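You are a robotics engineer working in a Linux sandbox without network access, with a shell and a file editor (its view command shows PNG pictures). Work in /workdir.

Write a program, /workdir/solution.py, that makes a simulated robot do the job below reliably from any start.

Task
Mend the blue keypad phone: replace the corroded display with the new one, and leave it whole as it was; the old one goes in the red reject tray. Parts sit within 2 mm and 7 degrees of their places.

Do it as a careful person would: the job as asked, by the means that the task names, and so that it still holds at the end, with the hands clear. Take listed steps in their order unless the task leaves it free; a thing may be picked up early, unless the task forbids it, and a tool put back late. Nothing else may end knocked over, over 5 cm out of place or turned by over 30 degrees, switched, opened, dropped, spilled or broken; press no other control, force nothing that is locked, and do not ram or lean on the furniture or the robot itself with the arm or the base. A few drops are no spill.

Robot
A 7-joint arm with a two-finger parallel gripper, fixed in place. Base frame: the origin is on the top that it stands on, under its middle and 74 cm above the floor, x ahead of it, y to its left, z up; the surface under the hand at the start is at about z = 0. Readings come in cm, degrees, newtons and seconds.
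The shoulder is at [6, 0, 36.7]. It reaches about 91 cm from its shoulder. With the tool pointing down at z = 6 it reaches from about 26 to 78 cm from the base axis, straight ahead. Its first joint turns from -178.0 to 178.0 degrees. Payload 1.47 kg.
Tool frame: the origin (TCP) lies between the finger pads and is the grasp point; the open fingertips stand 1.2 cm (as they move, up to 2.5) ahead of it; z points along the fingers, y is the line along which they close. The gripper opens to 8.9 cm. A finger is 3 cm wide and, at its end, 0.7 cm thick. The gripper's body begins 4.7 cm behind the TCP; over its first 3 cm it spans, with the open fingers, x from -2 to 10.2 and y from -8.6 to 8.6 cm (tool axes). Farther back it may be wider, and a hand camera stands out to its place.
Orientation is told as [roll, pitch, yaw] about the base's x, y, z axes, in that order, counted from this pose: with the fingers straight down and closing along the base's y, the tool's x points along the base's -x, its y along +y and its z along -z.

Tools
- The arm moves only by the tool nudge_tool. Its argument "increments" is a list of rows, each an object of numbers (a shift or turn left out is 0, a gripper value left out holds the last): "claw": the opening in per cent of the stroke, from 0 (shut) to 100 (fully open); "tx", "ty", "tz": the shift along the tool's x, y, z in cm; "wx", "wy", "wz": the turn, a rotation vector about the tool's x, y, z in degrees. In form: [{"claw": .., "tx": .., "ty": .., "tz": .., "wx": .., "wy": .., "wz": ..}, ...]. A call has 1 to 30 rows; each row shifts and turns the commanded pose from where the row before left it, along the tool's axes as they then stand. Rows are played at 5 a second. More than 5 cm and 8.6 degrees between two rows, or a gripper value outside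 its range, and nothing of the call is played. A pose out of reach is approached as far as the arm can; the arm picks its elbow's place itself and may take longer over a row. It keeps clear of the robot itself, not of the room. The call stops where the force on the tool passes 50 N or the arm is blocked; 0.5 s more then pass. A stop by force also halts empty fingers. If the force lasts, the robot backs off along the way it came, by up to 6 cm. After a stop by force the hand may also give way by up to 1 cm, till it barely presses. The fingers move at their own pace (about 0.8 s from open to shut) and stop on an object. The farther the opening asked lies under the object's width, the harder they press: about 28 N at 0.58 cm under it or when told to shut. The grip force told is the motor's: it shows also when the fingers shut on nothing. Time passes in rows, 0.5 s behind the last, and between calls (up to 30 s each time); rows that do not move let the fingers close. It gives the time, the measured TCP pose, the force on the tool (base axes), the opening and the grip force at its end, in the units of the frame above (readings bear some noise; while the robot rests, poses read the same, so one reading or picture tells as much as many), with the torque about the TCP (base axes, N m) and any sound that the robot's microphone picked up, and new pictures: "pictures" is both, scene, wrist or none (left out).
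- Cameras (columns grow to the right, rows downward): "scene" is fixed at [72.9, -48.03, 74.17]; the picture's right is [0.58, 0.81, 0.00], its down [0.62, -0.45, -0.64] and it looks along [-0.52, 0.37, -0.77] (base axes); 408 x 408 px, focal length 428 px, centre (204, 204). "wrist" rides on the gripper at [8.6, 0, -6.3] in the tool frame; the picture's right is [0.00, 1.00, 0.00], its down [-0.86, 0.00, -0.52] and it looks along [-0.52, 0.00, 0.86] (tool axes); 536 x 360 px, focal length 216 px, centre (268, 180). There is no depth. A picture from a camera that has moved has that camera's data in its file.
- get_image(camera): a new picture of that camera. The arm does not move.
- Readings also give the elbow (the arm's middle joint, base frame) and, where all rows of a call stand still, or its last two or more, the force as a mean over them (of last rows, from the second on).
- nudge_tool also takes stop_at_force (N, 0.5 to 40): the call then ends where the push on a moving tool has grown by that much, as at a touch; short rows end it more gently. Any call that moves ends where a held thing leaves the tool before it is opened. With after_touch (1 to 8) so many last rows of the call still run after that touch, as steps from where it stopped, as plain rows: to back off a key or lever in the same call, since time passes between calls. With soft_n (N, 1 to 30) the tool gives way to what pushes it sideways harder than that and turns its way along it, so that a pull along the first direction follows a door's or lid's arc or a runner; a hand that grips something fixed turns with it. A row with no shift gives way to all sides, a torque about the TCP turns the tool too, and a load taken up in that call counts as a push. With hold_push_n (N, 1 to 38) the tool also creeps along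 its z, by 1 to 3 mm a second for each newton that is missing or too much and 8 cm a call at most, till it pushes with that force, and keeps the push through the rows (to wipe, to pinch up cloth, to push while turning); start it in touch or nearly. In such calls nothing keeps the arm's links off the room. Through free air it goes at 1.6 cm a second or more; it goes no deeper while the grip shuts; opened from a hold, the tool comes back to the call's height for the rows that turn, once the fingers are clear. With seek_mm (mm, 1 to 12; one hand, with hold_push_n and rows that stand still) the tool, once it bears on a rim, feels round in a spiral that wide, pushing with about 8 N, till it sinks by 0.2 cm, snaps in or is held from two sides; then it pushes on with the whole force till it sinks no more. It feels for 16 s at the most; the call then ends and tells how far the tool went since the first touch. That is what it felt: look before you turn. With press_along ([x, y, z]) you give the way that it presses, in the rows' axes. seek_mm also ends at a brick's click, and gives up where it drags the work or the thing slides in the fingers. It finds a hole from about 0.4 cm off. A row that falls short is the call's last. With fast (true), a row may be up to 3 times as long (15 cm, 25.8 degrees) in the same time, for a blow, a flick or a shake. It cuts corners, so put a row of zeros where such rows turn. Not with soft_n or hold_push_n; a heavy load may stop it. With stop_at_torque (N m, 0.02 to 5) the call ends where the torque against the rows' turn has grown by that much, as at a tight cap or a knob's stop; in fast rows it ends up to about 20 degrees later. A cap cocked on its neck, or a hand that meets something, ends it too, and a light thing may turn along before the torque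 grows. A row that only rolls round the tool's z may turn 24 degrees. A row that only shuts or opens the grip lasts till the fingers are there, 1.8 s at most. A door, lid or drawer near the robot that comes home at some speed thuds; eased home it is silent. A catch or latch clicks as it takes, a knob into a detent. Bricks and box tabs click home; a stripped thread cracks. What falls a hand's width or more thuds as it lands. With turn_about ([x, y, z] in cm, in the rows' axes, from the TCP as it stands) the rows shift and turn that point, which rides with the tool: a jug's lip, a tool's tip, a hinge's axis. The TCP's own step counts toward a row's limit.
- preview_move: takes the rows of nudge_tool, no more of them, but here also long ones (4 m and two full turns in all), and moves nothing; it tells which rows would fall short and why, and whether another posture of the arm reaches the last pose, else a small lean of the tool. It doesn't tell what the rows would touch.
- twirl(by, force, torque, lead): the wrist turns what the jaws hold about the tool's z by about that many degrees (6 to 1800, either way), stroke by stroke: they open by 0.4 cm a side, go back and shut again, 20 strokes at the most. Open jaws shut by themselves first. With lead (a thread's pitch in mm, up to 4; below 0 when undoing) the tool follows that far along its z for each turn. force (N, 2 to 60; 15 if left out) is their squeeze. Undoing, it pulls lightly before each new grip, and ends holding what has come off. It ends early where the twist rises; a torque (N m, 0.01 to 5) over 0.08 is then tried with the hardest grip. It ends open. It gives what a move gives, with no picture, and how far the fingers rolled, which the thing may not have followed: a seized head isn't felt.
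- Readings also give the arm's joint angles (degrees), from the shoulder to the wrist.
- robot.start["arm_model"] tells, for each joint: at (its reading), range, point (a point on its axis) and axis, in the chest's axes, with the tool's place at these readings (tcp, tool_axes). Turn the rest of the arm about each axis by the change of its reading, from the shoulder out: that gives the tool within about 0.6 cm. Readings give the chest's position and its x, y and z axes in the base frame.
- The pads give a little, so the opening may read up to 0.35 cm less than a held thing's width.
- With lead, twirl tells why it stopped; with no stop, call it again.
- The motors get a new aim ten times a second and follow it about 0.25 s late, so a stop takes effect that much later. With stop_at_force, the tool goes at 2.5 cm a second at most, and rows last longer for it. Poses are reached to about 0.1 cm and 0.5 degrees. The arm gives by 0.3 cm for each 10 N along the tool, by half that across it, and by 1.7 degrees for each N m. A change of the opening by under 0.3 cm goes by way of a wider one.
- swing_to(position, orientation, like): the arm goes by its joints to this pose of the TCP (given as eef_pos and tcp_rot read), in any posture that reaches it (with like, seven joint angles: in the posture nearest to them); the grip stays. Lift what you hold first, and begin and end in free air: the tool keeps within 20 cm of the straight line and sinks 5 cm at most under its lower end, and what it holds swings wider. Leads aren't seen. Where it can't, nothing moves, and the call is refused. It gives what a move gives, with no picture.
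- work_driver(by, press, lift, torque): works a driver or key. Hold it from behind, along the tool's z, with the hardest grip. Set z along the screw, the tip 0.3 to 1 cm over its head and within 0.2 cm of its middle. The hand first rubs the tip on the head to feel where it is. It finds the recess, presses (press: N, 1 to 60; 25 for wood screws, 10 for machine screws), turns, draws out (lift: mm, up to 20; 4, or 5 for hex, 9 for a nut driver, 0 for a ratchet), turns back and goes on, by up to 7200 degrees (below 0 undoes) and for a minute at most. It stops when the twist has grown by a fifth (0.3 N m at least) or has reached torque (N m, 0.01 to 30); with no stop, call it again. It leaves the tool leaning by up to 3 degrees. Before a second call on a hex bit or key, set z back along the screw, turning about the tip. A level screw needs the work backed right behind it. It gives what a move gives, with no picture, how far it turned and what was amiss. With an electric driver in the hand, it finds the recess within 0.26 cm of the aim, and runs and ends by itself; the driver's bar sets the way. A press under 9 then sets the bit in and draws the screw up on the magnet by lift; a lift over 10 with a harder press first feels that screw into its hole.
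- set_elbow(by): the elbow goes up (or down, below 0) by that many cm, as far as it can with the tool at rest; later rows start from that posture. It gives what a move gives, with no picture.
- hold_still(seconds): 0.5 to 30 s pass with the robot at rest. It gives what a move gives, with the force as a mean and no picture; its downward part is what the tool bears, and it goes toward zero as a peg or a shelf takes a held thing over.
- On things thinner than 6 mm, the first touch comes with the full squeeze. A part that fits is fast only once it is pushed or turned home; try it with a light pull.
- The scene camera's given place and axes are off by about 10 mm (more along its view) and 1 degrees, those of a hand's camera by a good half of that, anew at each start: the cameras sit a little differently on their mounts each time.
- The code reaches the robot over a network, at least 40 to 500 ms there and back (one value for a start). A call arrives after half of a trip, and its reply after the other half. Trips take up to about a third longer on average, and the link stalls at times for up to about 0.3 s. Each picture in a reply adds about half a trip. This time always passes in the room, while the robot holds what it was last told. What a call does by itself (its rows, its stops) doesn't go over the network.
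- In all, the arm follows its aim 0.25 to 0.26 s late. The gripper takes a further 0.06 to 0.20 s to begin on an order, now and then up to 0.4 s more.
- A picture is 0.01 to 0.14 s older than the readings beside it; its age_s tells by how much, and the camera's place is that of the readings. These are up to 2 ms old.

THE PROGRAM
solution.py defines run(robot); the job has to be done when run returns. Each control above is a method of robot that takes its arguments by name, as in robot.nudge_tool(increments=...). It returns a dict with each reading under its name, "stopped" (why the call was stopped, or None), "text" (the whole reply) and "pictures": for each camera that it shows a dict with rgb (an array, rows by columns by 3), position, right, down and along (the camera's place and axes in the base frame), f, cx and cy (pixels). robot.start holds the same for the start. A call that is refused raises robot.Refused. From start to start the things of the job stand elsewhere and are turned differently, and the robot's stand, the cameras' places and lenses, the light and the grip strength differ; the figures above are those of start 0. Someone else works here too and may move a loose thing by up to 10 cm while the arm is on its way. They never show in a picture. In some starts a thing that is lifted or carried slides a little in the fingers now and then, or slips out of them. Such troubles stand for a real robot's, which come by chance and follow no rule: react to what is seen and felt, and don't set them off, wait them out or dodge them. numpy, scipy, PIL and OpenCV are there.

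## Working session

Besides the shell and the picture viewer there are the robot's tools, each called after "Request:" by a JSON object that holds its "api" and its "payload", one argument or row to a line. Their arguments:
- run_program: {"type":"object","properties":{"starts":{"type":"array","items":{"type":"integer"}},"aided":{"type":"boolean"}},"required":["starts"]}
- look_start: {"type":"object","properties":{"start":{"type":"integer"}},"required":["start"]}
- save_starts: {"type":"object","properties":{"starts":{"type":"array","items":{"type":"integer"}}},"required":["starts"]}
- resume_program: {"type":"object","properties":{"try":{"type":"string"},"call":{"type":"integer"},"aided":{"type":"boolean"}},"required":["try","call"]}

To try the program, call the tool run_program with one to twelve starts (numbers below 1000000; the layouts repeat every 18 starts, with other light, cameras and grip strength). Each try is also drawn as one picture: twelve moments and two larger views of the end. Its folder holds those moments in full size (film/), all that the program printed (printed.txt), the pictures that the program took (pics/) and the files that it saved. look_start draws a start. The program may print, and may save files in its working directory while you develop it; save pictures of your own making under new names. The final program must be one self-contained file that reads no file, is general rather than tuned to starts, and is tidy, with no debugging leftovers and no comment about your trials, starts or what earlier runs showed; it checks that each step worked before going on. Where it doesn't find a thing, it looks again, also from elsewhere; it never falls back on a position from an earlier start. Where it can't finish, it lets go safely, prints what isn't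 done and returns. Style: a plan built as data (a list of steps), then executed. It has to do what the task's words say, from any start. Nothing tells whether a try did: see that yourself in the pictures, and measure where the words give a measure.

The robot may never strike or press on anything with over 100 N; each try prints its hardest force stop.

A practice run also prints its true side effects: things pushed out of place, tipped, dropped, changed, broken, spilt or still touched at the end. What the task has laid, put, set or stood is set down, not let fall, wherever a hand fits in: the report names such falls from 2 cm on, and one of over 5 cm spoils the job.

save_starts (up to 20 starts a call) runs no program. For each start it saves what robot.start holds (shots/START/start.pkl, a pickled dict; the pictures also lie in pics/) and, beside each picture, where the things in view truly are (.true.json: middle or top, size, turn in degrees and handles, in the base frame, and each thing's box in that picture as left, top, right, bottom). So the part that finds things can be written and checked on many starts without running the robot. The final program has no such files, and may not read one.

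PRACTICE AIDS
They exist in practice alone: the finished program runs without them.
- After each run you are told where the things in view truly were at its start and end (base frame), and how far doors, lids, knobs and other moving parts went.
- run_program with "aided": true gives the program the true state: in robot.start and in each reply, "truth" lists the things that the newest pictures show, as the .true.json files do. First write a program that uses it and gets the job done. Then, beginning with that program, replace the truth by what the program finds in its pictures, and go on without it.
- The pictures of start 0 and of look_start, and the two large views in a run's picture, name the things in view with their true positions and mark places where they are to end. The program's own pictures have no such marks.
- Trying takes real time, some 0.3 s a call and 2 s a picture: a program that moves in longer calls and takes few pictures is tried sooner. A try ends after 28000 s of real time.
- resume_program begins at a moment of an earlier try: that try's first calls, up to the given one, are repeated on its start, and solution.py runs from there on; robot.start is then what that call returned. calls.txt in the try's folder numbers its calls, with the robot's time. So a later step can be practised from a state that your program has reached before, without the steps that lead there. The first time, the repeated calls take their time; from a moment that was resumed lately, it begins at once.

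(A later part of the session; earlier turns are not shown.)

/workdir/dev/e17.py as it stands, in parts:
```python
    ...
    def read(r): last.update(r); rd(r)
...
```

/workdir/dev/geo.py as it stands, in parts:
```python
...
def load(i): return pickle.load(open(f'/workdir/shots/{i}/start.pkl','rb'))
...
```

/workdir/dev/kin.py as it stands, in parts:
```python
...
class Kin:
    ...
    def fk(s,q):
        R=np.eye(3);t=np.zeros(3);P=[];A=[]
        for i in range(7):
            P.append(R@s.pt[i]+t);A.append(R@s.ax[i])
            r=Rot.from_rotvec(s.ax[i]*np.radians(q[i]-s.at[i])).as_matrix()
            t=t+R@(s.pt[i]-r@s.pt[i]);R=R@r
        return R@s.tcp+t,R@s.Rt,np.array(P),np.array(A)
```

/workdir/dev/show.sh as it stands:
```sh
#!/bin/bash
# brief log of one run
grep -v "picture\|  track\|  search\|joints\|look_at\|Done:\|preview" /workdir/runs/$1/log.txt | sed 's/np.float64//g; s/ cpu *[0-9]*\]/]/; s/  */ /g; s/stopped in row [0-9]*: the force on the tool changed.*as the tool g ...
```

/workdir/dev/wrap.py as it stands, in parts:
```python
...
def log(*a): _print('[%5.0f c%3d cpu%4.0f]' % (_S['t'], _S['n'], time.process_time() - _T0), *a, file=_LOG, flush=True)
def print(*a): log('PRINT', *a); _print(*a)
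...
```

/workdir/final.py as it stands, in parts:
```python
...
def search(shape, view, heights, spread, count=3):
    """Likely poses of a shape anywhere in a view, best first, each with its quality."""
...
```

```bash
cd /workdir/runs/040_start27 && ls | head -80 | tr '\n' ' '; python - <<'EOF'
import pickle,glob
for f in sorted(glob.glob('*.pkl')):
    d=pickle.load(open(f,'rb'))
    for t in d['truth'] or []:
        if t['name']=='leaflet': print(f,t['centre'],t['yaw'])
EOF
ls film; grep -n "joints\|swing\|choose" log.txt | cut -c1-150 | head -60
```

```text
004.pkl 006.pkl 008.pkl 010.pkl 012.pkl 013.pkl 016.pkl 019.pkl 020.pkl 023.pkl 026.pkl 032.pkl 036.pkl 044.pkl 047.pkl 051.pkl 059.pkl 063.pkl 069.pkl 077.pkl 081.pkl 085.pkl 090.pkl 094.pkl 097.pkl 112.pkl 117.pkl 127.pkl 138.pkl 140.pkl 144.pkl 155.pkl 164.pkl 166.pkl 170.pkl 178.pkl 187.pkl 189.pkl 192.pkl 205.pkl 208.pkl 212.pkl 220.pkl 230.pkl 232.pkl calls.txt film film.png log.txt pics printed.txt solution.py 004.pkl [48.8, 11.6, 13.3] -134.0
006.pkl [48.8, 11.6, 13.3] -134.0
008.pkl [48.8, 11.6, 13.3] -134.0
010.pkl [48.8, 11.6, 13.3] -134.0
012.pkl [48.8, 11.6, 13.3] -134.0
013.pkl [48.8, 11.6, 13.3] -134.0
016.pkl [48.8, 11.6, 13.3] -134.0
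019.pkl [48.8, 11.6, 13.3] -134.0
020.pkl [48.8, 11.6, 13.3] -134.0
023.pkl [48.8, 11.6, 13.3] -134.0
026.pkl [48.8, 11.6, 13.3] -134.0
032.pkl [48.8, 11.6, 13.3] -134.0
036.pkl [48.8, 11.6, 13.3] -134.0
044.pkl [48.8, 11.6, 13.3] -134.0
047.pkl [48.8, 11.6, 13.3] -134.0
051.pkl [48.8, 11.6, 13.3] -134.0
059.pkl [48.8, 11.6, 13.3] -134.0
063.pkl [48.8, 11.6, 13.3] -134.0
069.pkl [48.8, 11.6, 13.3] -134.0
077.pkl [48.8, 11.6, 13.3] -134.0
081.pkl [48.8, 11.6, 13.3] -134.0
085.pkl [48.8, 11.6, 13.3] -134.0
090.pkl [48.8, 11.6, 13.3] -134.0
094.pkl [48.8, 11.6, 13.3] -134.0
097.pkl [48.8, 11.6, 13.3] -134.0
112.pkl [49.1, 10.7, 13.3] -132.0
117.pkl [49.1, 10.7, 13.3] -132.0
127.pkl [49.1, 10.7, 13.3] -132.0
138.pkl [49.1, 10.7, 13.3] -132.0
140.pkl [49.1, 10.7, 13.3] -132.0
144.pkl [49.1, 10.7, 13.3] -132.0
155.pkl [49.1, 10.7, 13.3] -132.0
164.pkl [49.1, 10.7, 13.3] -132.0
166.pkl [49.1, 10.7, 13.3] -132.0
170.pkl [49.1, 10.7, 13.3] -132.0
178.pkl [49.1, 10.7, 13.3] -132.0
187.pkl [49.1, 10.7, 13.3] -132.0
189.pkl [49.1, 10.7, 13.3] -132.0
192.pkl [49.1, 10.7, 13.3] -132.0
205.pkl [49.1, 10.7, 13.3] -132.0
208.pkl [49.1, 10.7, 13.3] -132.0
212.pkl [49.1, 10.7, 13.3] -132.0
220.pkl [49.1, 10.7, 13.3] -132.0
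230.pkl [49.1, 10.7, 13.3] -132.0
232.pkl [49.1, 10.7, 13.3] -132.0
00_0s.png
01_38s.png
02_59s.png
03_90s.png
04_109s.png
05_137s.png
06_162s.png
07_205s.png
08_251s.png
09_313s.png
10_365s.png
11_443s.png
3:[   16 c  2 cpu   8]       joints [ 59. -32. -14. 147.  -8.  65.   8.]
8:[   27 c  5 cpu  16]       joints [ 60. -18. -18. 160.  -9.  38.   6.]
10:[   30 c  7 cpu  16]       joints [ 71.  -5. -35. 168. -10.  16. -83.]
12:[   34 c  9 cpu  16]       joints [ 70.   2. -26. 167.   6.  12.  -4.]
14:[   38 c 11 cpu  17]       joints [ 75.  -5. -30. 168.  -9.  17.  97.]
22:[   59 c 14 cpu  32]       joints [ 47. -36. -91. 167. -74.  38. -65.]
26:[   69 c 17 cpu  35]       joints [ 35. -28. -86. 169. -67.  30. -17.]
40:[   85 c 21 cpu  46]       joints [ 88.  24. -33. 135.  27.  28. -28.]
44:[   90 c 24 cpu  48]       joints [ 92.  23. -40. 138.  33.  28.  -6.]
56:[   97 c 27 cpu  52]       joints [ 93. -41. -38. 146. -26.  71.  24.]
57:[   99 c 28 cpu  52]       swing [ 47.   0.   0. 160.   0.  20.  -0.] [ 46. -32.   1. 147.   1.  64.  -1.] 
58:[  102 c 29 cpu  54]   choose battery cover OnTable ((5.6, 0.1, 0, 0.0, False, 0, 0, False, 0.0), 6.6, 'psi 2', 'OnTable')
59:[  105 c 31 cpu  54]       joints [ 43.  -2.   1. 171.  -0.  11.  -2.]
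71:[  120 c 40 cpu  57]       joints [ 37.  29.  -0. 133.   0.  19. -10.]
78:[  127 c 44 cpu  59]   choose inner housing OnTable ((5.4, 0.4, 0, 0.0, False, 0, 0, False, 0.0), 6.4, 'psi 2', 'OnTable')
79:[  132 c 46 cpu  59]       joints [ 42.   2.   1. 171.  -1.   6.  -1.]
91:[  146 c 55 cpu  62]       joints [ 66.  13.   1. 163.  -4.   4.  24.]
98:[  154 c 60 cpu  63]   choose circuit board OnBattery ((4.5, -0.35, 0, 0.0, False, 0, 0, False, 0.0), 5.5, 'psi 2', 'OnBattery')
99:[  156 c 62 cpu  63]       joints [ 42.   2.   1. 171.   1.   6.  -3.]
110:[  171 c 73 cpu  65]       joints [ 69.  13.   1. 166.   3.   0.  20.]
117:[  182 c 78 cpu  69]   choose corroded display InTray ((3.8, 0.15, 0, 0, False, 0, 0, False, 0.0), 4.8, 'psi 2', 'InTray')
118:[  184 c 80 cpu  69]       joints [ 52.   5.  -7. 165.   4.   9.  -4.]
129:[  198 c 89 cpu  72]       joints [ 57.  28.  -6. 133.   8.  20.  -1.]
139:[  205 c 94 cpu  86]   choose new display InPhone ((3.8, -0.45, 0, 0, False, -35, 0, False, 3.3333333333333335), 4.8, 'psi 74', 'OnTable')
140:[  226 c 96 cpu  86]       joints [  47.  -26. -111.  176.   29.   13. -147.]
147:[  253 c108 cpu  90]       joints [ 151.  -96. -114.  156. -150.   83.   87.]
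153:[  261 c113 cpu  90]       joints [158. -86. -54. 140. -59. 109.  58.]
154:[  264 c114 cpu  90]       swing [ 67.   0.   0. 160.   0.  20.   0.] [ 66. -32.   2. 147.   0.  64.   0.] 
155:[  264 c114 cpu  94]   choose new display InPhone ((3.8, 0.15, 0, 0, False, 0, 0, False, 0.0), 4.8, 'psi -20', 'InPhone')
156:[  270 c116 cpu  94]       joints [ 62.  23.   3. 142.  -3.  16.  21.]
163:[  285 c126 cpu  95]       joints [ 40.  12.   2. 164.  -4.   4.   1.]
181:[  305 c141 cpu  98]   choose circuit board InPhone ((4.5, -0.35, 0, 0.0, False, 0, 0, False, 0.0), 5.5, 'psi -22', 'InPhone')
182:[  307 c143 cpu  98]       joints [ 58.   6.   8. 167. -10.   7.  30.]
189:[  322 c154 cpu  99]       joints [ 38.  10.  -1. 169. -21.   1.  13.]
207:[  339 c167 cpu 102]   choose inner housing InPhone ((5.4, 0.4, 0, 0.0, False, 0, 0, False, 0.0), 6.4, 'psi -21', 'InPhone')
208:[  341 c169 cpu 102]       joints [ 51.  12.  11. 162. -21.   6.  37.]
215:[  353 c177 cpu 103]       joints [ 30.   8.   7. 169. -23.   3.  14.]
235:[  370 c189 cpu 107]   choose battery cover InPhone ((5.6, 0.4, 0, 0.0, False, 0, 0, False, 1.0), 6.6, 'psi 9', 'InPhone')
236:[  375 c191 cpu 107]       joints [ 22.  28.  13. 132. -17.  21.   3.]
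245:[  391 c203 cpu 109]       joints [ 22.  18.  13. 139. -10.  24.  13.]
249:[  397 c206 cpu 113]       joints [ 18.  14.  20. 146. -14.  21. -10.]
260:[  406 c209 cpu 118]   choose battery cover InPhone ((5.6, 0.1, 0, 0.0, False, 0, 0, False, 0.0), 6.6, 'psi 10', 'InPhone')
261:[  408 c211 cpu 118]       joints [ 23.  29.  12. 132. -16.  21.   2.]
268:[  422 c219 cpu 120]       joints [ 28.   7.   9. 170. -21.   3.  12.]
287:[  443 c234 cpu 124]       joints [ 24. -24.  23. 166.  15.  37. -10.]
```

View /workdir/runs/040_start27/film.png

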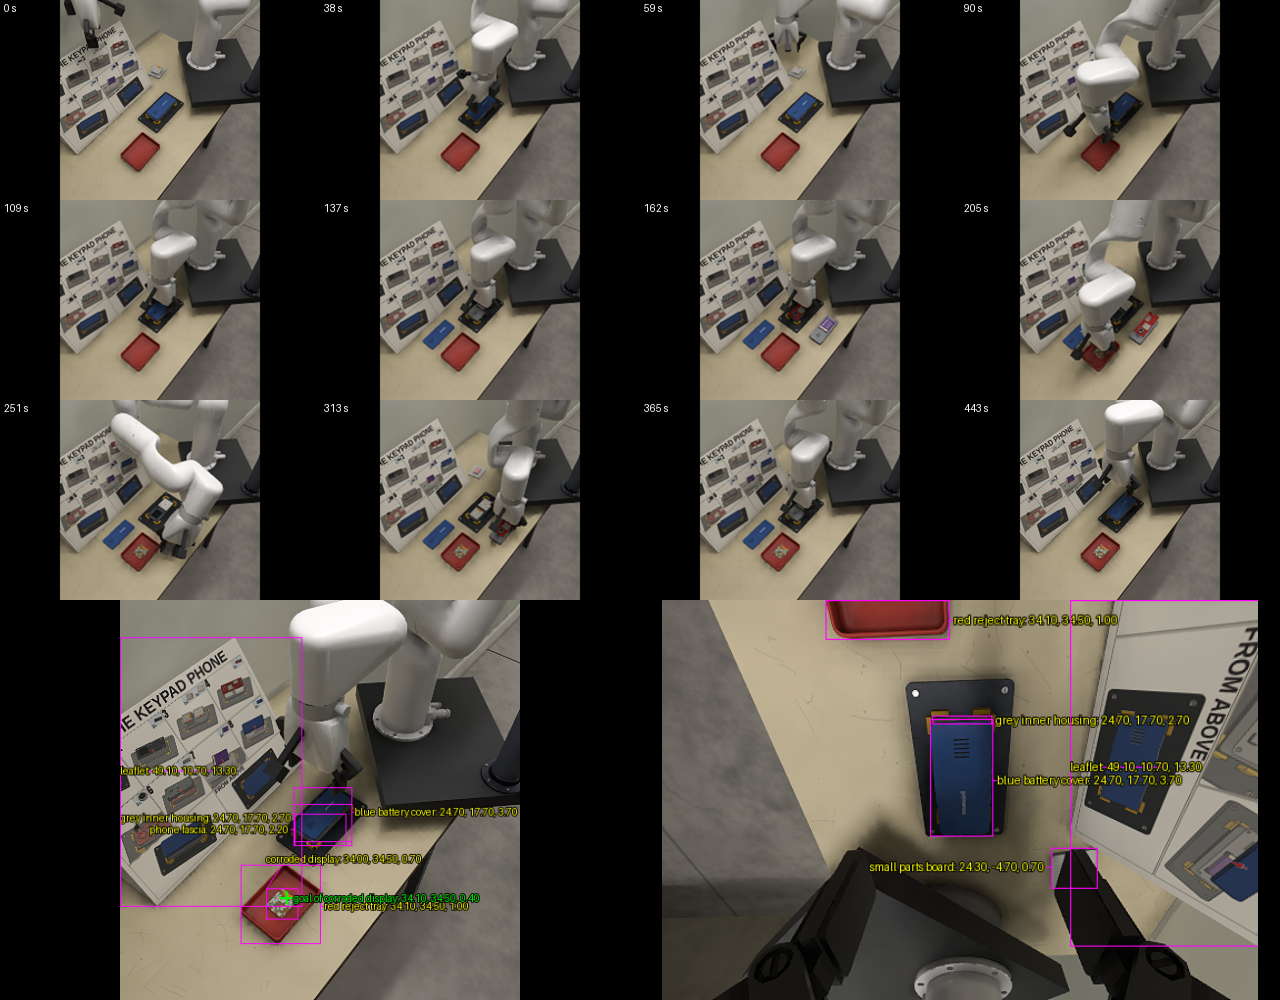

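```bash
cd /workdir && cat dev/kin.py | head -60; grep -n "2[2-6][0-9]\.[0-9] s" runs/040_start27/calls.txt | cut -c1-100; grep -l set_elbow dev/e*.py runs/*/solution.py 2>/dev/null | head
```

```text
import numpy as np
from scipy.spatial.transform import Rotation as Rot
class Kin:
    def __init__(s,start):
        m=start['arm_model']; s.at=np.array(m['at']); s.lim=np.array(m['range'])
        s.pt=np.array(m['point'])+[0,0,36.7]; s.ax=np.array(m['axis']); s.ax/=np.linalg.norm(s.ax,axis=1)[:,None]
        s.tcp=np.array(m['tcp'])+[0,0,36.7]; s.Rt=np.array(m['tool_axes']).T
    def fk(s,q):
        R=np.eye(3);t=np.zeros(3);P=[];A=[]
        for i in range(7):
            P.append(R@s.pt[i]+t);A.append(R@s.ax[i])
            r=Rot.from_rotvec(s.ax[i]*np.radians(q[i]-s.at[i])).as_matrix()
            t=t+R@(s.pt[i]-r@s.pt[i]);R=R@r
        return R@s.tcp+t,R@s.Rt,np.array(P),np.array(A)
119:119 225.7 s nudge_tool
120:120 225.8 s get_image
121:121 227.5 s nudge_tool
122:122 229.7 s nudge_tool
123:123 230.6 s nudge_tool
124:124 231.6 s nudge_tool
125:125 232.6 s nudge_tool
126:126 233.6 s nudge_tool
127:127 235.4 s nudge_tool
128:128 237.8 s nudge_tool
129:129 239.2 s nudge_tool
130:130 242.3 s preview_move
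131:131 250.6 s nudge_tool
132:132 252.6 s nudge_tool
133:133 255.0 s nudge_tool
134:134 256.4 s nudge_tool
135:135 258.2 s nudge_tool
136:136 258.2 s get_image
137:137 259.2 s preview_move
138:138 261.1 s nudge_tool
139:139 263.7 s swing_to
140:140 267.1 s preview_move
141:141 267.2 s preview_move
142:142 268.2 s nudge_tool
dev/e17.py
runs/024_start16/solution.py
runs/025_start16/solution.py
```

```bash
cd /workdir && cat dev/e17.py | head -50; cat runs/024_start16/printed.txt | cut -c1-220 | head -40; cat > dev/t22.py <<'EOF'
import sys,re,glob,pickle,numpy as np
from kin import Kin
s=pickle.load(open('/workdir/shots/0/start.pkl','rb')); K=Kin(s)
for r in sorted(glob.glob('/workdir/runs/0[34]*_start*/log.txt')):
    txt=open(r).read(); m=re.search(r'phone \[ *(\S+) +(\S+) .*?\] (\S+) q',txt)
    if not m: continue
    px,py,h=map(float,m.groups())
    n=re.search(r'dir \[\D*?([\d.]{3,})\)?, \D*?([\d.]{3,})',txt.replace('np.float64','').replace('np.float32',''))
    if float(n.group(2))>float(n.group(1)): h+=180
    c,sn=np.cos(np.radians(h)),np.sin(np.radians(h))
    E=[]
    for j in re.findall(r'joints \[(.*?)\]',txt):
        q=np.array(j.split(),float); P=K.fk(q)[2]; e=P[3]-[px,py,0]; E.append([e[0]*c+e[1]*sn,-e[0]*sn+e[1]*c,e[2],*q[:5]])
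    E=np.array(E); np.set_printoptions(precision=0,suppress=True,linewidth=200)
    print(r.split('/')[3],'lowest',E[E[:,2].argmin()],'wallmost',E[E[:,1].argmax()][:3], 'n<45:',(E[:,2]<45).sum())
EOF
cd dev; python t22.py
```

```text
def run(robot):
    np.set_printoptions(precision=2, suppress=True, linewidth=200)
    f=open('log.txt','w')
    def L(*x): print(*x,file=f,flush=True)
    arm=Arm(robot); last={}
    rd=arm.read
    def read(r): last.update(r); rd(r)
    arm.read=read; last.update(robot.start)
    def J(tag): L(tag,np.array(last['joint angles']),np.array(last['elbow']),polar(arm.pose))
    J('start')
    s=polar(arm.pose)
    arm.read(robot.set_elbow(by=20)); J('elbow'); L(last['text'])
    arm.drive(legs([s,np.r_[s[:3],0,0,0]]),4.5); J('turned')
    arm.read(robot.set_elbow(by=20)); J('elbow'); L(last['text'])
    for r,psi in((26,40),(31,-20)):
        goal=from_polar(np.array([s[0],r,9,0,0,psi]))
        arm.drive(legs([polar(arm.pose),polar(goal)]),4.5); J('low')
        def miss(): return np.r_[arm.pose[:3,3]-goal[:3,3],offset(goal,arm.pose)[3:]]
        L('arrive',miss())
        for k in range(4):
            arm.play([dict(tz=-.3)]*2); a=miss(); arm.play([dict(tz=.3)]*2); L('peck',a,miss())
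        for k in range(8):
            arm.play([dict(tz=-.3,tx=.02),dict(tz=-.3),dict(tz=.3),dict(tz=.3)]); L('peck +x',miss())
        for k in range(8):
            arm.play([dict(tz=-.3,ty=.02),dict(tz=-.3),dict(tz=.3),dict(tz=.3)]); L('peck +y',miss())
        for k in range(6):
            arm.play([dict(tz=-.3,wz=.1),dict(tz=-.3),dict(tz=.3),dict(tz=.3)]); L('peck +wz',miss())
        for k in range(6):
            arm.play([dict(tz=.1)],stop_at_force=2.5); L('down .1',miss())
        for k in range(3):
            arm.play([dict(tz=.15)]*2,stop_at_force=2.5); L('down .15x2',miss())
        for k in range(3):
            arm.play([dict(tz=.3)],stop_at_force=2.5); L('down .3',miss())
        arm.play([dict(tz=-2)])
        for k in range(6):
            arm.follow([raised(goal,.6),raised(goal,.6),raised(goal,.3),goal]); L('servo',miss())
t: 178.0
eef_pos: [56.28, 7.8, 7.35]
tcp_rot: [0.0, 0.0, 148.3]
contact_force: [-0.3, 0.7, -0.3]
wrist_torque: [0.04, 0.0, -0.04]
width: 4.82
finger_force: 0.0
joint angles: [45.1, 90.0, -82.9, 81.3, -91.1, -82.9, 175.7]
elbow: [30.41, 17.32, 36.28]
joints allow a turn about the tool's z of: [0.0, -350.0]
chest position: [-0.01, 0.02, 36.7]
chest axes: [[1.0, 0.0, 0.0], [0.0, 1.0, 0.0], [0.0, 0.0, 1.0]]
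t: 179.0
eef_pos: [56.29, 7.81, 7.39]
tcp_rot: [-0.1, 0.1, 148.3]
contact_force: [0.1, -0.6, 0.6]
mean force: [0.05, -0.05, 0.13]
wrist_torque: [-0.01, -0.02, -0.03]
width: 4.82
finger_force: 0.0
joint angles: [45.2, 89.9, -82.8, 81.4, -91.1, -82.9, 175.5]
elbow: [30.41, 17.32, 36.28]
chest position: [-0.01, 0.02, 36.7]
chest axes: [[1.0, 0.0, 0.0], [0.0, 1.0, 0.0], [0.0, 0.0, 1.0]]
would fall short: row 1 (row 1: joint 7 at its end (1 is at the shoulder); short by 1.4 cm and 1.0 degrees; another posture of the arm reaches the last pose)
t: 179.9
eef_pos: [56.29, 7.81, 7.38]
tcp_rot: [-0.1, 0.1, 148.3]
contact_force: [0.0, -0.2, 0.1]
wrist_torque: [0.0, -0.02, -0.01]
width: 4.82
finger_force: 0.1
joint angles: [45.2, 89.9, -82.8, 81.4, -91.1, -82.9, 175.5]
elbow: [30.41, 17.32, 36.28]
out of reach, approached as far as the arm can: row 1
chest position: [-0.01, 0.02, 36.7]
chest axes: [[1.0, 0.0, 0.0], [0.0, 1.0, 0.0], [0.0, 0.0, 1.0]]
would fall short: row 1 (row 1: joint 7 at its end (1 is at the shoulder); short by 1.4 cm and 1.0 degrees; another posture of the arm reaches the last pose)
031_start16 lowest [ -2. -23.  39. -36.  82.  69.  77. 104.] wallmost [-24.  -2.  65.] n<45: 4
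031_start2 lowest [   2.    6.   47. -102.   64.   57.  101.  115.] wallmost [ 2.  6. 47.] n<45: 0
033_start10 lowest [ 13.  16.  58. -18.  37.  41. 135.   7.] wallmost [13. 16. 58.] n<45: 0
033_start17 lowest [  2. -15.  54.  28.  44. -18. 105.  20.] wallmost [ 9.  4. 60.] n<45: 0
033_start2 lowest [  33.    8.   52. -173.   65.  126.  143.  -47.] wallmost [33.  8. 52.] n<45: 0
033_start4 lowest [  18.   14.   54.   82.  -48. -121.  142.  -48.] wallmost [18. 14. 54.] n<45: 0
035_start0 lowest [-11.  -1.  58. -34.  35.   8. 121. -11.] wallmost [-20.  27.  60.] n<45: 0
035_start1 lowest [  4.  -4.  56. -57.  39.  -2. 111.   2.] wallmost [34.  3. 63.] n<45: 0
035_start11 lowest [-13.   0.  56. -77.  40.  -6. 105.   7.] wallmost [-22.   3.  63.] n<45: 0
035_start16 lowest [-14.   8.  55.  60.  46. -54. 117.  54.] wallmost [-14.   8.  55.] n<45: 0
035_start2 lowest [ -3. -13.  54. -49.  44.   5. 109. -30.] wallmost [12. -4. 63.] n<45: 0
035_start6 lowest [ -0. -15.  56.  74.  41. -20. 109.  21.] wallmost [22. -3. 66.] n<45: 0
035_start8 lowest [  5. -24.  51.  -1.  54. -51. 114.  65.] wallmost [22.  4. 63.] n<45: 0
035_start9 lowest [ 36.  -4.  64.  31. -32.  12. 147.   7.] wallmost [36.  0. 65.] n<45: 0
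039_start12 lowest [  6.  -2.  57. -69.  36.  12. 118. -17.] wallmost [10.  2. 60.] n<45: 0
039_start13 lowest [  7.  -6.  59. -53.  30.  -2. 129.   3.] wallmost [13.  3. 61.] n<45: 0
039_start3 lowest [  2. -11.  60. -48.  29. -23. 132.  14.] wallmost [15. -1. 63.] n<45: 0
039_start5 lowest [  2. -11.  59. -54.  30.  -8. 131.  12.] wallmost [14. -6. 64.] n<45: 0
039_start7 lowest [   0.  -28.   54.   -2.   61. -127.  143.   45.] wallmost [20. -3. 64.] n<45: 0
039_start9 lowest [  51.   11.   48.   60.  -65. -107.  159.  -96.] wallmost [47. 12. 53.] n<45: 0
040_start19 lowest [  4.  -8.  57. -45.  38. -13. 114.  17.] wallmost [12.  5. 59.] n<45: 0
040_start20 lowest [  18.    9.   55. -138.   47.   57.  141.  -45.] wallmost [18.  9. 55.] n<45: 0
040_start22 lowest [ 36. -21.  59. -45. -49. -46. 145. -34.] wallmost [11.  6. 60.] n<45: 0
040_start25 lowest [ -1. -13.  57. -43.  37. -20. 119.  25.] wallmost [36. -3. 59.] n<45: 0
040_start26 lowest [  7.  -5.  60. -57.  29.  -3. 131.   5.] wallmost [13. -4. 63.] n<45: 0
040_start27 lowest [  14.   26.   32.  151.  -96. -114.  156. -150.] wallmost [14. 26. 32.] n<45: 2
040_start32 lowest [  9.  -1.  57. -88.  37.  19. 118. -24.] wallmost [ 9. -1. 57.] n<45: 0
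040_start33 lowest [ 37.  10.  57.   3. -54. -50. 144. -39.] wallmost [37. 10. 57.] n<45: 0
```

```bash
cd /workdir && head -50 runs/025_start16/log.txt | cut -c1-200; diff <(tail -30 runs/025_start16/solution.py) <(tail -30 dev/e17.py) | head -40
```

```text
start [  94.3  -38.   -63.9  130.3  -35.5   72.4 -131.7] [ 12.22 -15.92  61.22] [ 18.73  39.4   32.17  -0.    -0.   161.27]
elbow [  62.5  -18.8  -40.2  132.3  -13.5   62.9 -150. ] [ 6.61 -6.7  66.03] [ 18.72  39.35  32.16   0.     0.   161.28]
t: 1.3
eef_pos: [43.27, 12.63, 32.16]
tcp_rot: [0.0, 0.0, 0.0]
contact_force: [-0.7, 0.5, 0.5]
wrist_torque: [-0.01, 0.01, -0.04]
width: 8.9
finger_force: 0.1
joint angles: [62.5, -18.8, -40.2, 132.3, -13.5, 62.9, -150.0]
elbow: [6.61, -6.7, 66.03]
out of reach, approached as far as the arm can: row 1
chest position: [-0.01, 0.02, 36.7]
chest axes: [[1.0, 0.0, 0.0], [0.0, 1.0, 0.0], [0.0, 0.0, 1.0]]
turned [ 37.1 -14.5 -17.2 132.3  -4.6  61.8   3.8] [ 5.05 -2.75 66.43] [18.68 39.44 32.19  0.2   0.1   0.12]
elbow [ 37.1 -14.5 -17.2 132.3  -4.7  61.8   3.7] [ 4.89 -2.82 66.21] [18.71 39.44 32.2   0.1   0.1   0.19]
t: 8.0
eef_pos: [43.36, 12.65, 32.2]
tcp_rot: [-0.1, -0.1, -161.1]
contact_force: [-0.2, -0.5, -0.8]
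wrist_torque: [-0.01, 0.0, -0.01]
width: 8.9
finger_force: 0.0
joint angles: [37.1, -14.5, -17.2, 132.3, -4.7, 61.8, 3.7]
elbow: [4.89, -2.82, 66.21]
out of reach, approached as far as the arm can: row 1
chest position: [-0.01, 0.02, 36.7]
chest axes: [[1.0, 0.0, 0.0], [0.0, 1.0, 0.0], [0.0, 0.0, 1.0]]
low [ 45.2  -0.7 -27.5 170.8  -3.1   9.8 -38.1] [10.65  1.4  65.82] [18.35 26.01  8.94 -0.22 -0.05 40.55]
arrive [ 0.07 -0.16 -0.06 -0.2  -0.1  -0.17]
peck [ 0.07 -0.15  0.55 -0.3  -0.1   0.03] [ 0.12 -0.03 -0.02 -0.3  -0.1  -0.07]
peck [ 0.11 -0.08  0.56 -0.3  -0.1   0.03] [ 0.1  -0.07 -0.09 -0.2  -0.1   0.03]
peck [ 0.13 -0.02  0.58 -0.3  -0.1   0.03] [ 0.06 -0.04  0.05 -0.3  -0.1   0.03]
peck [ 0.07 -0.03  0.56 -0.3  -0.1   0.03] [ 0.1   0.05 -0.03 -0.3  -0.1  -0.07]
peck +x [ 0.07 -0.01  0.02 -0.3  -0.1   0.03]
peck +x [ 0.04 -0.04 -0.01 -0.3  -0.1   0.03]
peck +x [ 0.08 -0.06 -0.02 -0.3  -0.1   0.03]
peck +x [ 0.1   0.   -0.01 -0.2  -0.2   0.03]
peck +x [ 0.12  0.03  0.03 -0.3  -0.1   0.03]
peck +x [ 0.15  0.05  0.02 -0.3  -0.1   0.03]
peck +x [ 0.16  0.13  0.   -0.3  -0.1   0.03]
peck +x [ 0.14  0.12 -0.02 -0.3  -0.1   0.03]
peck +y [ 0.17  0.09  0.04 -0.3  -0.1   0.03]
peck +y [ 0.18  0.06 -0.05 -0.2  -0.2   0.03]
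peck +y [ 0.21  0.07 -0.07 -0.2  -0.1   0.03]
peck +y [ 0.26  0.09  0.   -0.3  -0.1   0.03]
peck +y [ 0.2   0.01 -0.01 -0.2  -0.1   0.03]
peck +y [ 0.24  0.02 -0.03 -0.2  -0.1   0.03]
peck +y [ 0.22  0.02  0.04 -0.3  -0.1   0.03]
peck +y [ 0.32  0.    0.04 -0.3  -0.1   0.03]
```

```bash
cd /workdir && for r in 19 20 22; do echo == $r; dev/show.sh 040_start$r 200 | awk '/choose new/{c++} c>=1' | awk '/choose circuit/{exit} {print}' | head -24; done; echo == 33;  dev/show.sh 040_start33 200 | awk '/choose circuit board InPhone/{c++} c>=1' | awk '/choose inner/{exit} {print}'
```

```text
== 19
[ 252 c100] choose new display InPhone ((4.4, -0.45, 0, 0, True, 10, 0, False, 2.6666666666666665), 5.4, 'psi -17', 'OnTable')
[ 257 c103] noted new display (13.87 2.50 1.27 yaw 27.9 tilt 0.0) TRUE (13.81 2.59 1.30 yaw 27.5 tilt 0)
[ 262 c105] feel False F 2.5 miss [-0. -0.01 0.15] None
[ 263 c106] reach_in False [-0.01 -0.01 -0.02 -0.1 -0.1 -0.02]
[ 265 c107] opening 3.8000000000000003 4.39
[ 275 c110] carried to (-13.50 1.50 0.00 yaw -0.0 tilt 0.0) at (-13.49 1.40 3.28 yaw 0.5 tilt 0.1)
[ 278 c111] feel True F 2.5 miss [-0.01 -0.05 0.43] (-13.51 1.45 0.43 yaw -0.4 tilt 0.2)
[ 281 c114] noted new display (-13.41 1.46 0.00 yaw 0.8 tilt 0.0) TRUE (-13.49 1.58 0.00 yaw -0.5 tilt 0)
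[ 288 c116] swing [-61. 0. 0. 160. 0. 20. -0.] [-60. -31. -1. 147. -1. 64. 1.] 
[ 292 c117] choose new display InPhone ((3.8, 0.15, 0, 0, False, 0, 0, False, 0.0), 4.8, 'psi 16', 'InPhone')
[ 297 c120] noted new display (-13.50 1.55 0.00 yaw 0.9 tilt 0.0) TRUE (-13.49 1.58 0.00 yaw -0.5 tilt 0)
[ 302 c122] feel False F 2.5 miss [-0.02 0.05 0.12] None
[ 303 c123] reach_in False [ 0.01 0.03 -0.02 0.1 -0.1 -0.26]
[ 308 c126] PRINT Trying again: the fingers did not close on the new display.
[ 325 c135] noted new display (-12.48 8.74 0.00 yaw 0.8 tilt 0.0) TRUE (-12.51 8.85 0.00 yaw -0.5 tilt 0)
[ 335 c136] choose new display InPhone ((4.4, 0.15, 0, 0, True, 0, 0, False, 1.0), 5.4, 'psi 116', 'OnTable')
[ 342 c139] noted new display (-12.57 8.78 0.00 yaw 0.6 tilt 0.0) TRUE (-12.51 8.85 0.00 yaw -0.5 tilt 0)
[ 348 c141] feel False F 2.5 miss [-0.01 -0.02 0.09] None
[ 350 c143] reach_in False [ 0.02 0.02 -0.02 -0.2 -0.1 0.06]
[ 352 c144] opening 3.8000000000000003 4.37
[ 360 c147] carried to (-13.50 0.00 0.00 yaw -0.0 tilt 0.0) at (-13.42 -0.01 3.17 yaw 0.4 tilt 0.3)
[ 364 c148] feel True F 2.5 miss [-0.11 0.02 -0.11] (-13.60 0.03 -0.11 yaw -0.1 tilt 0.3)
[ 367 c151] noted new display (-13.65 0.04 0.00 yaw 0.6 tilt 0.0) TRUE (-13.58 0.09 0.00 yaw -0.5 tilt 0)
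[ 372 c152] choose new display InPhone ((3.8, 0.15, 0, 0, False, 0, 0, False, 0.0), 4.8, 'psi 14', 'InPhone')
== 20
[ 205 c 94] choose new display InPhone ((4.4, -0.45, 0.8, 0, True, -20, 8, False, 6.133333333333333), 5.666666666666667, 'psi -165', 'OnTable')
[ 220 c 98] noted new display (19.19 6.56 1.27 yaw 10.8 tilt 0.0) TRUE (19.12 6.55 1.30 yaw 11.2 tilt 0)
[ 225 c100] feel False F 2.5 miss [-0.11 0.12 0.19] None
[ 226 c101] reach_in False [-0.1 0.04 0. 0.15 0.2 0.15]
[ 227 c102] opening 3.8000000000000003 4.68
[ 248 c107] carried to (-13.50 -4.50 0.00 yaw -0.0 tilt 0.0) at (-13.40 -4.59 3.55 yaw 0.2 tilt 0.3)
[ 251 c108] feel True F 2.5 miss [0.16 0.01 0.46] (-13.34 -4.49 0.46 yaw -0.3 tilt 0.2)
[ 254 c111] noted new display (-13.42 -4.59 0.00 yaw -4.8 tilt 0.0) TRUE (-13.37 -4.56 0.00 yaw -4.8 tilt 0)
[ 264 c113] swing [-64. 0. 0. 160. 0. 20. 0.] [-62. -32. -2. 147. -1. 64. 1.] 
[ 268 c114] choose new display InPhone ((3.8, 0.15, 0, 0, False, 0, 0, False, 0.0), 4.8, 'psi 11', 'InPhone')
[ 273 c118] PRINT Trying again: the new display is not where it was.
[ 282 c124] noted new display (-16.31 -5.24 0.00 yaw -4.8 tilt 0.0) TRUE (-16.34 -5.28 0.00 yaw -4.8 tilt 0)
[ 290 c125] choose new display InPhone ((3.8, 0.15, 0, 0, False, 0, 0, False, 0.0), 4.8, 'psi 9', 'InPhone')
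[ 292 c128] noted new display (-16.30 -5.26 0.00 yaw -4.7 tilt 0.0) TRUE (-16.34 -5.28 0.00 yaw -4.8 tilt 0)
[ 297 c130] feel False F 2.5 miss [-0.07 0.14 0.22] None
[ 298 c131] reach_in False [ 0.14 0.06 -0.01 -0.1 -0.3 -0.07]
[ 300 c132] opening 3.1999999999999997 3.81
[ 306 c135] carried to (-3.00 0.00 2.00 yaw -0.0 tilt 0.0) at (-2.84 -0.02 3.34 yaw -0.3 tilt 0.1)
[ 306 c136] close_up [-0.09 -0.02 -0. 0. 0.02 -0.2 ] vs seen [ 0.09 -0.01 1.34 -0. 0.14 -0.6 ] in tool [ -0.05 0.02 -2.59 -0.04 0. 179.8 ] w 3.81
[ 314 c141] lined [-0.02 0.01 -0.09 -0. 0.14 0.2 ]
[ 316 c142] sink True F 2.5 z 4.71
[ 316 c142] miss [0.11 0.13 0.12] [ 0.02 -0.09 0.12 0.1 0.14 0.3 ]
[ 317 c144] close_up [ 0.04 -0. -0. -0. 0.01 0.13] vs seen [-0.04 0.03 0.81 -0.01 0.15 0.34] in tool [ -0.09 0.02 -2.59 -0.05 -0. 179.93] w 3.81
[ 326 c150] lined [-0. 0.01 0.14 0.19 -0.05 0.04]
== 22
[ 228 c105] choose new display InPhone ((4.4, -0.45, 0, 0, True, -20, -8, False, 5.333333333333333), 5.666666666666667, 'psi 166', 'OnTable')
[ 238 c109] PRINT Trying again: the new display is not where it was.
[ 242 c111] swing [ -87. 0. 0. 160. 0. 20. -166.] [ -51. -37. -31. 146. -19. 68. -148.] 
[ 255 c116] swing [-102. 0. 0. 160. 0. 20. -102.] [ -98. -32. -3. 147. -2. 65. -100.] 
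[ 266 c120] noted new display (18.03 6.12 1.27 yaw -2.1 tilt 0.0) TRUE (18.01 6.13 1.30 yaw -2.0 tilt 0)
[ 273 c122] swing [-98. 0. 0. 160. 0. 20. 142.] [-110. -33. 11. 147. 7. 65. 136.] 
[ 276 c123] choose new display InPhone ((4.4, -0.45, 0, 0, True, -20, -8, False, 5.333333333333333), 5.666666666666667, 'psi 166', 'OnTable')
[ 292 c127] noted new display (18.02 6.12 1.27 yaw -2.3 tilt 0.0) TRUE (18.01 6.13 1.30 yaw -2.0 tilt 0)
[ 296 c129] feel False F 2.5 miss [0.13 0.06 0.16] None
[ 300 c133] reach_in False [ 0.02 -0.01 -0.05 0.14 -0.3 0.17]
[ 302 c134] opening 3.8000000000000003 4.48
[ 312 c137] carried to (-13.50 1.50 0.00 yaw 0.0 tilt 0.0) at (-13.49 1.53 3.35 yaw -0.0 tilt 0.4)
[ 315 c138] feel True F 2.5 miss [-0.03 0.01 0.41] (-13.53 1.51 0.41 yaw -0.1 tilt 0.2)
[ 318 c141] noted new display (-13.51 1.39 0.00 yaw 0.1 tilt 0.0) TRUE (-13.48 1.40 0.00 yaw 0.0 tilt 0)
[ 325 c143] swing [-21. 0. 0. 160. 0. 20. -0.] [-21. -31. -1. 147. -0. 64. 0.] 
[ 328 c144] choose new display InPhone ((3.8, 0.15, 0, 0, False, 0, 0, False, 0.0), 4.8, 'psi 19', 'InPhone')
[ 331 c147] noted new display (-13.51 1.40 0.00 yaw 0.3 tilt 0.0) TRUE (-13.48 1.40 0.00 yaw 0.0 tilt 0)
[ 335 c149] feel False F 2.5 miss [ 0.11 -0.1 0.16] None
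[ 339 c153] reach_in False [-0.1 -0.16 0.07 -0.3 -0.1 -0.14]
[ 341 c154] opening 3.1999999999999997 3.76
[ 347 c157] carried to (-3.00 0.00 2.00 yaw 0.0 tilt 0.0) at (-3.03 0.09 3.38 yaw 0.0 tilt 0.3)
[ 347 c158] close_up [-0.09 -0.01 -0. -0. 0.03 0.01] vs seen [-0.1 0.04 1.38 0.3 0. 0.02] in tool [ 0.19 0.01 -2.51 0.04 0. -179.99] w 3.76
[ 358 c166] lined [-0.02 0.03 -0.01 -0.2 -0.2 0.02]
[ 360 c167] sink True F 2.5 z 4.63
== 33
[ 306 c140] choose circuit board InPhone ((4.5, -0.35, 0, 0.0, False, 0, 0, False, 0.0), 5.5, 'psi -7', 'InPhone')
[ 310 c143] noted circuit board (1.85 -12.00 2.00 yaw -0.1 tilt 0.0) TRUE (1.95 -12.04 2.00 yaw -0.0 tilt 0)
[ 315 c145] feel False F 2.5 miss [ 0.03 0.1 -0.15] None
[ 319 c149] reach_in False [ 0.04 0.17 0.04 -0.3 -0.1 0.04]
[ 321 c150] opening 3.9 4.47
[ 327 c153] carried to (0.00 -0.00 2.50 yaw 0.0 tilt 0.0) at (-0.03 0.02 3.83 yaw 0.3 tilt 0.1)
[ 327 c154] close_up [ 0.06 0.02 0.01 -0. -0.02 -0.08] vs seen [ 0.07 0.02 1.33 0.09 -0.03 -0.16] in tool [ -0.1 -0.02 -1.97 0.04 -0.01 179.92] w 4.47
[ 340 c162] lined [ 0.02 0.04 -0.01 0.09 -0.03 -0.26]
[ 342 c163] sink True F 2.5 z 4.59
[ 342 c163] miss [0.09 0.12 0.11] [-0.02 0.07 0.11 0.09 -0.03 -0.26]
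[ 344 c165] close_up [-0.15 0.04 0.17 -0.21 -0.44 -0.22] vs seen [-0.03 0.01 1.11 -0.11 -0.47 -0.47] in tool [ 0.05 -0.06 -1.8 0.73 -0.33 179.7 ] w 4.47
[ 355 c172] lined [-0.02 0.02 0.03 0.09 0.13 0.02]
[ 357 c173] sink True F 2.5 z 4.55
[ 357 c173] miss [0.06 0.26 0.24] [-0.05 -0.01 0.24 0.09 0.13 0.02]
[ 358 c175] close_up [ 0.03 -0.02 0. 0. -0.01 0.06] vs seen [-0.14 0.02 0.86 0.09 0.11 0.09] in tool [ 0.03 -0.04 -1.8 0.75 -0.33 179.76] w 4.47
[ 367 c180] lined [ 0.03 -0. 0.01 -0.41 -0.19 0.09]
[ 369 c181] sink True F 2.5 z 4.59
[ 369 c181] miss [0.03 0.32 0.29] [-0.01 0.03 0.28 -0.41 -0.19 -0.01]
[ 370 c183] close_up [ 0.02 -0.01 -0. 0.01 0.01 -0.09] vs seen [ 0.03 0.02 0.97 -0.41 -0.18 0. ] in tool [ 0. -0.03 -1.8 0.73 -0.32 179.67] w 4.47
[ 374 c185] lined [ 0. 0.01 0.1 0.09 0.13 -0. ]
[ 376 c186] sink True F 2.5 z 4.60
[ 376 c186] miss [0.11 0.31 0.29] [ 0.07 0.09 0.29 0.09 0.13 -0. ]
[ 377 c188] close_up [ 0.02 0.04 0. 0. -0.03 0.07] vs seen [0.06 0.09 0.92 0.1 0.09 0.07] in tool [ -0.02 -0.07 -1.8 0.78 -0.31 179.74] w 4.47
[ 390 c196] lined [-0.02 0.03 -0.02 0.1 0.09 0.07]
[ 392 c197] sink True F 2.5 z 4.61
[ 392 c197] miss [0.14 0.32 0.3 ] [-0.1 0.1 0.3 0.1 0.09 0.07]
[ 394 c199] close_up [-0.04 -0.01 0. 0. -0.03 0.02] vs seen [-0.07 -0. 0.96 0.1 0.06 0.08] in tool [ 0.02 -0.06 -1.8 0.83 -0.31 179.76] w 4.47
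[ 399 c202] lined [-0. -0.01 0.04 0.1 0.06 0.08]
[ 401 c203] sink True F 2.5 z 4.58
[ 401 c203] miss [0.21 0.28 0.27] [-0.14 0.14 0.27 0.1 0.06 0.08]
[ 402 c205] close_up [-0.06 -0.01 -0. 0. -0.03 -0.06] vs seen [-0.1 0.1 1.08 0.1 0.03 0.03] in tool [ 0.08 -0.05 -1.8 0.88 -0.31 179.7 ] w 4.47
[ 416 c213] lined [-0.03 -0.01 -0.01 0.1 0.03 0.03]
[ 417 c214] sink True F 2.5 z 4.55
[ 417 c214] miss [0.06 0.25 0.24] [-0.06 0.02 0.24 0.1 0.03 0.03]
[ 421 c216] carried to (1.98 -12.06 2.00 yaw 0.1 tilt 0.0) at (1.92 -11.97 3.66 yaw -0.2 tilt 0.3)
[ 424 c217] feel True F 2.5 miss [-0.02 -0.08 0.12] (1.96 -12.13 2.12 yaw 0.3 tilt 0.2)
[ 427 c220] noted circuit board (2.20 -12.07 2.00 yaw 0.5 tilt 0.0) TRUE (2.31 -12.11 2.00 yaw 1.0 tilt 0)
[ 427 c220] PRINT Trying again: the circuit board does not go into its seat.
[ 427 c220] choose circuit board InPhone ((4.5, -0.35, 0, 0.0, False, 0, 0, False, 0.0), 5.5, 'psi -6', 'InPhone')
[ 432 c223] noted circuit board (2.22 -12.06 2.00 yaw 0.6 tilt 0.0) TRUE (2.31 -12.11 2.00 yaw 1.0 tilt 0)
[ 437 c225] feel False F 2.5 miss [-0.01 -0. 0.1 ] None
[ 438 c226] reach_in False [-0. -0.02 0.01 0.2 -0.4 -0.01]
[ 440 c227] opening 3.9 4.53
[ 445 c230] EVENT stopped in row 1: the held thing left the tool []
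[ 447 c232] PRINT Trying again: the part slipped out of the fingers.
[ 458 c238] noted circuit board (2.17 -12.05 2.00 yaw 0.4 tilt 0.0) TRUE (2.31 -12.11 2.00 yaw -0.0 tilt 0)
[ 466 c239] choose circuit board InPhone ((4.5, -0.35, 0, 0.0, False, 0, 0, False, 0.0), 5.5, 'psi -6', 'InPhone')
[ 470 c242] noted circuit board (2.18 -12.07 2.00 yaw 0.3 tilt 0.0) TRUE (2.31 -12.11 2.00 yaw -0.0 tilt 0)
[ 476 c244] feel False F 2.5 miss [-0.02 -0.02 0.09] None
[ 477 c245] reach_in False [-0.07 -0.14 -0. 0.1 -0.2 -0.06]
[ 478 c246] opening 3.9 4.47
[ 484 c249] carried to (0.00 -0.00 2.50 yaw 0.0 tilt 0.0) at (-0.35 0.11 3.54 yaw -0.1 tilt 0.2)
[ 484 c250] close_up [ 0.06 0.01 0. 0. -0.01 0.03] vs seen [-0.26 0.11 1.04 0.2 -0.02 -0.45] in tool [ 0.01 -0.01 -2.02 -0.01 -0. -179.97] w 4.47
[ 497 c258] lined [ 0.02 0.01 -0.05 -0.2 -0.22 0.35]
[ 499 c259] sink True F 2.5 z 4.78
[ 499 c259] miss [0.14 0.28 0.26] [-0.09 -0.06 0.26 -0.1 -0.22 0.35]
[ 501 c261] close_up [ 0. 0.06 0. 0. -0.01 -0.1 ] vs seen [ 0.01 0.01 0.9 -0.2 -0.23 0.35] in tool [ 0.01 -0.07 -2.02 0.03 0.01 179.92] w 4.47
[ 506 c264] lined [ 0.01 -0.02 -0.1 0.3 -0.03 -0.15]
[ 508 c265] sink True F 2.5 z 4.80
[ 508 c265] miss [0.12 0.3 0.28] [-0.01 -0.1 0.28 0.3 0.07 -0.15]
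[ 510 c267] close_up [-0.02 -0.06 0. 0. -0.02 0.08] vs seen [-0.12 -0.15 0.98 0.3 -0.05 -0.17] in tool [ 0.03 -0.01 -2.01 -0.06 -0.01 -179.99] w 4.47
[ 518 c272] lined [-0.02 -0. 0.02 -0.4 0.15 -0.07]
[ 520 c273] sink True F 2.5 z 4.77
[ 520 c273] miss [0.06 0.28 0.25] [-0.03 0.03 0.25 -0.4 0.15 -0.17]
[ 521 c275] close_up [-0.01 0.06 0. 0. -0.02 -0.06] vs seen [ 0.03 0.09 0.96 -0.39 0.13 -0.23] in tool [ 0.04 -0.07 -2.01 0.1 0.01 179.94] w 4.47
[ 528 c279] lined [-0.02 -0.01 -0.05 0.31 -0.07 0.37]
[ 530 c280] sink True F 2.5 z 4.51
[ 530 c280] miss [ 0.06 0.01 -0. ] [ 0.03 -0.03 -0. 0.21 0.03 0.27]
[ 532 c282] close_up [ 0.03 -0.03 0. -0. -0.01 0.29] vs seen [ 0.03 -0.03 0. -0. -0.01 0.29] in tool [ 0.04 -0.07 -2. 0.15 -0.32 179.96] w 5.44
[ 532 c282] miss [0.07 0. 0. ] [ 0.03 -0.03 0. -0. -0.01 0.29]
[ 535 c284] noted circuit board (-0.00 -0.04 2.50 yaw 0.8 tilt 0.0) TRUE (0.19 -0.09 2.50 yaw 1.0 tilt 0)
```

```bash
cd /workdir && cat > dev/t23.py <<'EOF'
import re,glob,sys,numpy as np
for r in sorted(sum((glob.glob('/workdir/runs/%s_start*/log.txt'%a) for a in sys.argv[1:]),[])):
    part=None; out={}; prev=''; lined=None
    for l in open(r):
        m=re.search(r'choose (.*?) (InPhone|OnTable|InTray|OnBattery)',l)
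        if m: part=m.group(1)
        m=re.search(r'lined \[(.*?)\]',l)
        if m: lined=np.array(m.group(1).split(),float)
        m=re.search(r'miss \[(.*?)\] \[(.*?)\]',l)
        if m and 'sink' in prev:
            a=np.array(m.group(1).split(),float); b=np.array(m.group(2).split(),float)
            out.setdefault(part,[]).append('(%.2f %.2f|%.2f)'%(b[0],b[1],a[2]))
        prev=l
    print(r.split('/')[3])
    for p in ('new display','circuit board'): print('    ',p[:3],' '.join(out.get(p,[])))
    print('     n', len(out.get('inner housing',[])),len(out.get('battery cover',[])))
EOF
python dev/t23.py 039 040; grep -n "seek_mm" dev/e*.py | head -5;  awk '/choose new/{c++} c==1' runs/040_start22/log.txt | cut -c1-200 | head -12
```

```text
039_start12
     new (0.04 0.02|0.05)
     cir (-0.01 0.04|0.24) (0.04 0.06|0.19) (-0.09 -0.07|0.24) (0.03 -0.06|-0.03)
     n 1 1
039_start13
     new (-0.06 -0.01|0.15) (0.07 -0.01|0.06)
     cir (0.02 0.03|0.26) (0.02 0.03|0.00)
     n 1 1
039_start3
     new (-0.04 -0.03|0.05)
     cir (0.01 0.01|0.16) (-0.01 -0.05|0.15) (0.00 0.03|-0.01)
     n 1 1
039_start5
     new (-0.01 0.01|0.03)
     cir (0.10 0.01|0.18) (-0.15 -0.14|0.27) (0.03 0.17|0.29) (0.11 -0.07|0.27) (-0.04 -0.11|0.24) (-0.07 -0.03|0.01)
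     n 1 1
039_start7
     new 
     cir 
     n 0 0
039_start9
     new 
     cir 
     n 0 0
040_start19
     new (-0.06 0.02|0.06)
     cir (0.01 -0.00|-0.02)
     n 1 1
040_start20
     new (0.02 -0.09|0.12) (0.06 0.02|0.02)
     cir (0.03 -0.06|0.27) (-0.01 0.06|-0.01)
     n 1 1
040_start22
     new (0.01 0.02|0.12)
     cir (0.02 0.01|-0.01)
     n 1 1
040_start25
     new (-0.05 -0.06|0.06)
     cir (-0.04 -0.01|0.26) (0.02 0.01|0.14) (-0.00 -0.00|-0.02)
     n 1 1
040_start26
     new (-0.07 -0.04|0.05)
     cir (0.02 -0.02|0.00)
     n 1 1
040_start27
     new (-0.02 -0.01|0.02)
     cir (0.01 -0.05|-0.05)
     n 1 1
040_start32
     new (0.07 -0.00|0.15) (-0.03 0.00|0.04)
     cir (0.05 -0.02|-0.02)
     n 1 1
040_start33
     new (-0.02 -0.01|-0.01)
     cir (-0.02 0.07|0.11) (-0.05 -0.01|0.24) (-0.01 0.03|0.29) (0.07 0.09|0.29) (-0.10 0.10|0.30) (-0.14 0.14|0.27) (-0.06 0.02|0.24) (-0.09 -0.06|0.26) (-0.01 -0.10|0.28) (-0.03 0.03|0.25) (0.03 -0.03|-0.00)
     n 1 1
dev/e12.py:18:            a.take(robot.nudge_tool(increments=[{}]*3,hold_push_n=F,seek_mm=mm)); e2=(a.p-h); f2=a.last['contact_force']
[  228 c105 cpu  69]   choose new display InPhone ((4.4, -0.45, 0, 0, True, -20, -8, False, 5.333333333333333), 5.666666666666667, 'psi 166', 'OnTable')
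[  236 c107 cpu  69]       joints [   6.  -18. -110.  168.  -35.   32. -148.]
[  236 c108 cpu  69]       picture wrist 
[  236 c108 cpu  70]     track new display 1 q 0.55 (18.18 6.47 1.32 yaw -2.2 tilt 0.1) from (18.04 6.10 1.27 yaw -2.0 tilt 0.0) TRUE (18.01 6.13 1.30 yaw -2.0 tilt 0)
[  238 c109 cpu  70] PRINT Trying again: the new display is not where it was.
[  241 c110 cpu  70]       joints [ -34.  -45.  -43.  145.  -30.   74. -138.]
[  242 c111 cpu  70]       swing [ -87.    0.    0.  160.    0.   20. -166.] [ -51.  -37.  -31.  146.  -19.   68. -148.] 
[  247 c112 cpu  71]       joints [-36. -20. -83. 169. -58.  24. -63.]
[  249 c114 cpu  71]       picture wrist 
[  249 c114 cpu  71]   look_at (18.04 6.10 1.27 yaw -180.0 tilt 0.0) 10 ('(24.09 14.10 10.07 yaw -180.0 tilt 0.1)', 'psi 102')
[  249 c114 cpu  72]     search new display 1.12 (18.17 5.85 0.74 yaw -2.9 tilt 8.5) 1.10 (18.45 5.35 0.08 yaw -4.6 tilt 9.5) 0.88 (18.27 5.71 0.68 yaw 12.8 tilt 20.5) TRUE (18.01 6.13 1.30 yaw -2.0 t
[  253 c115 cpu  73]       joints [-45. -49. -46. 145. -34.  76. -70.]
```

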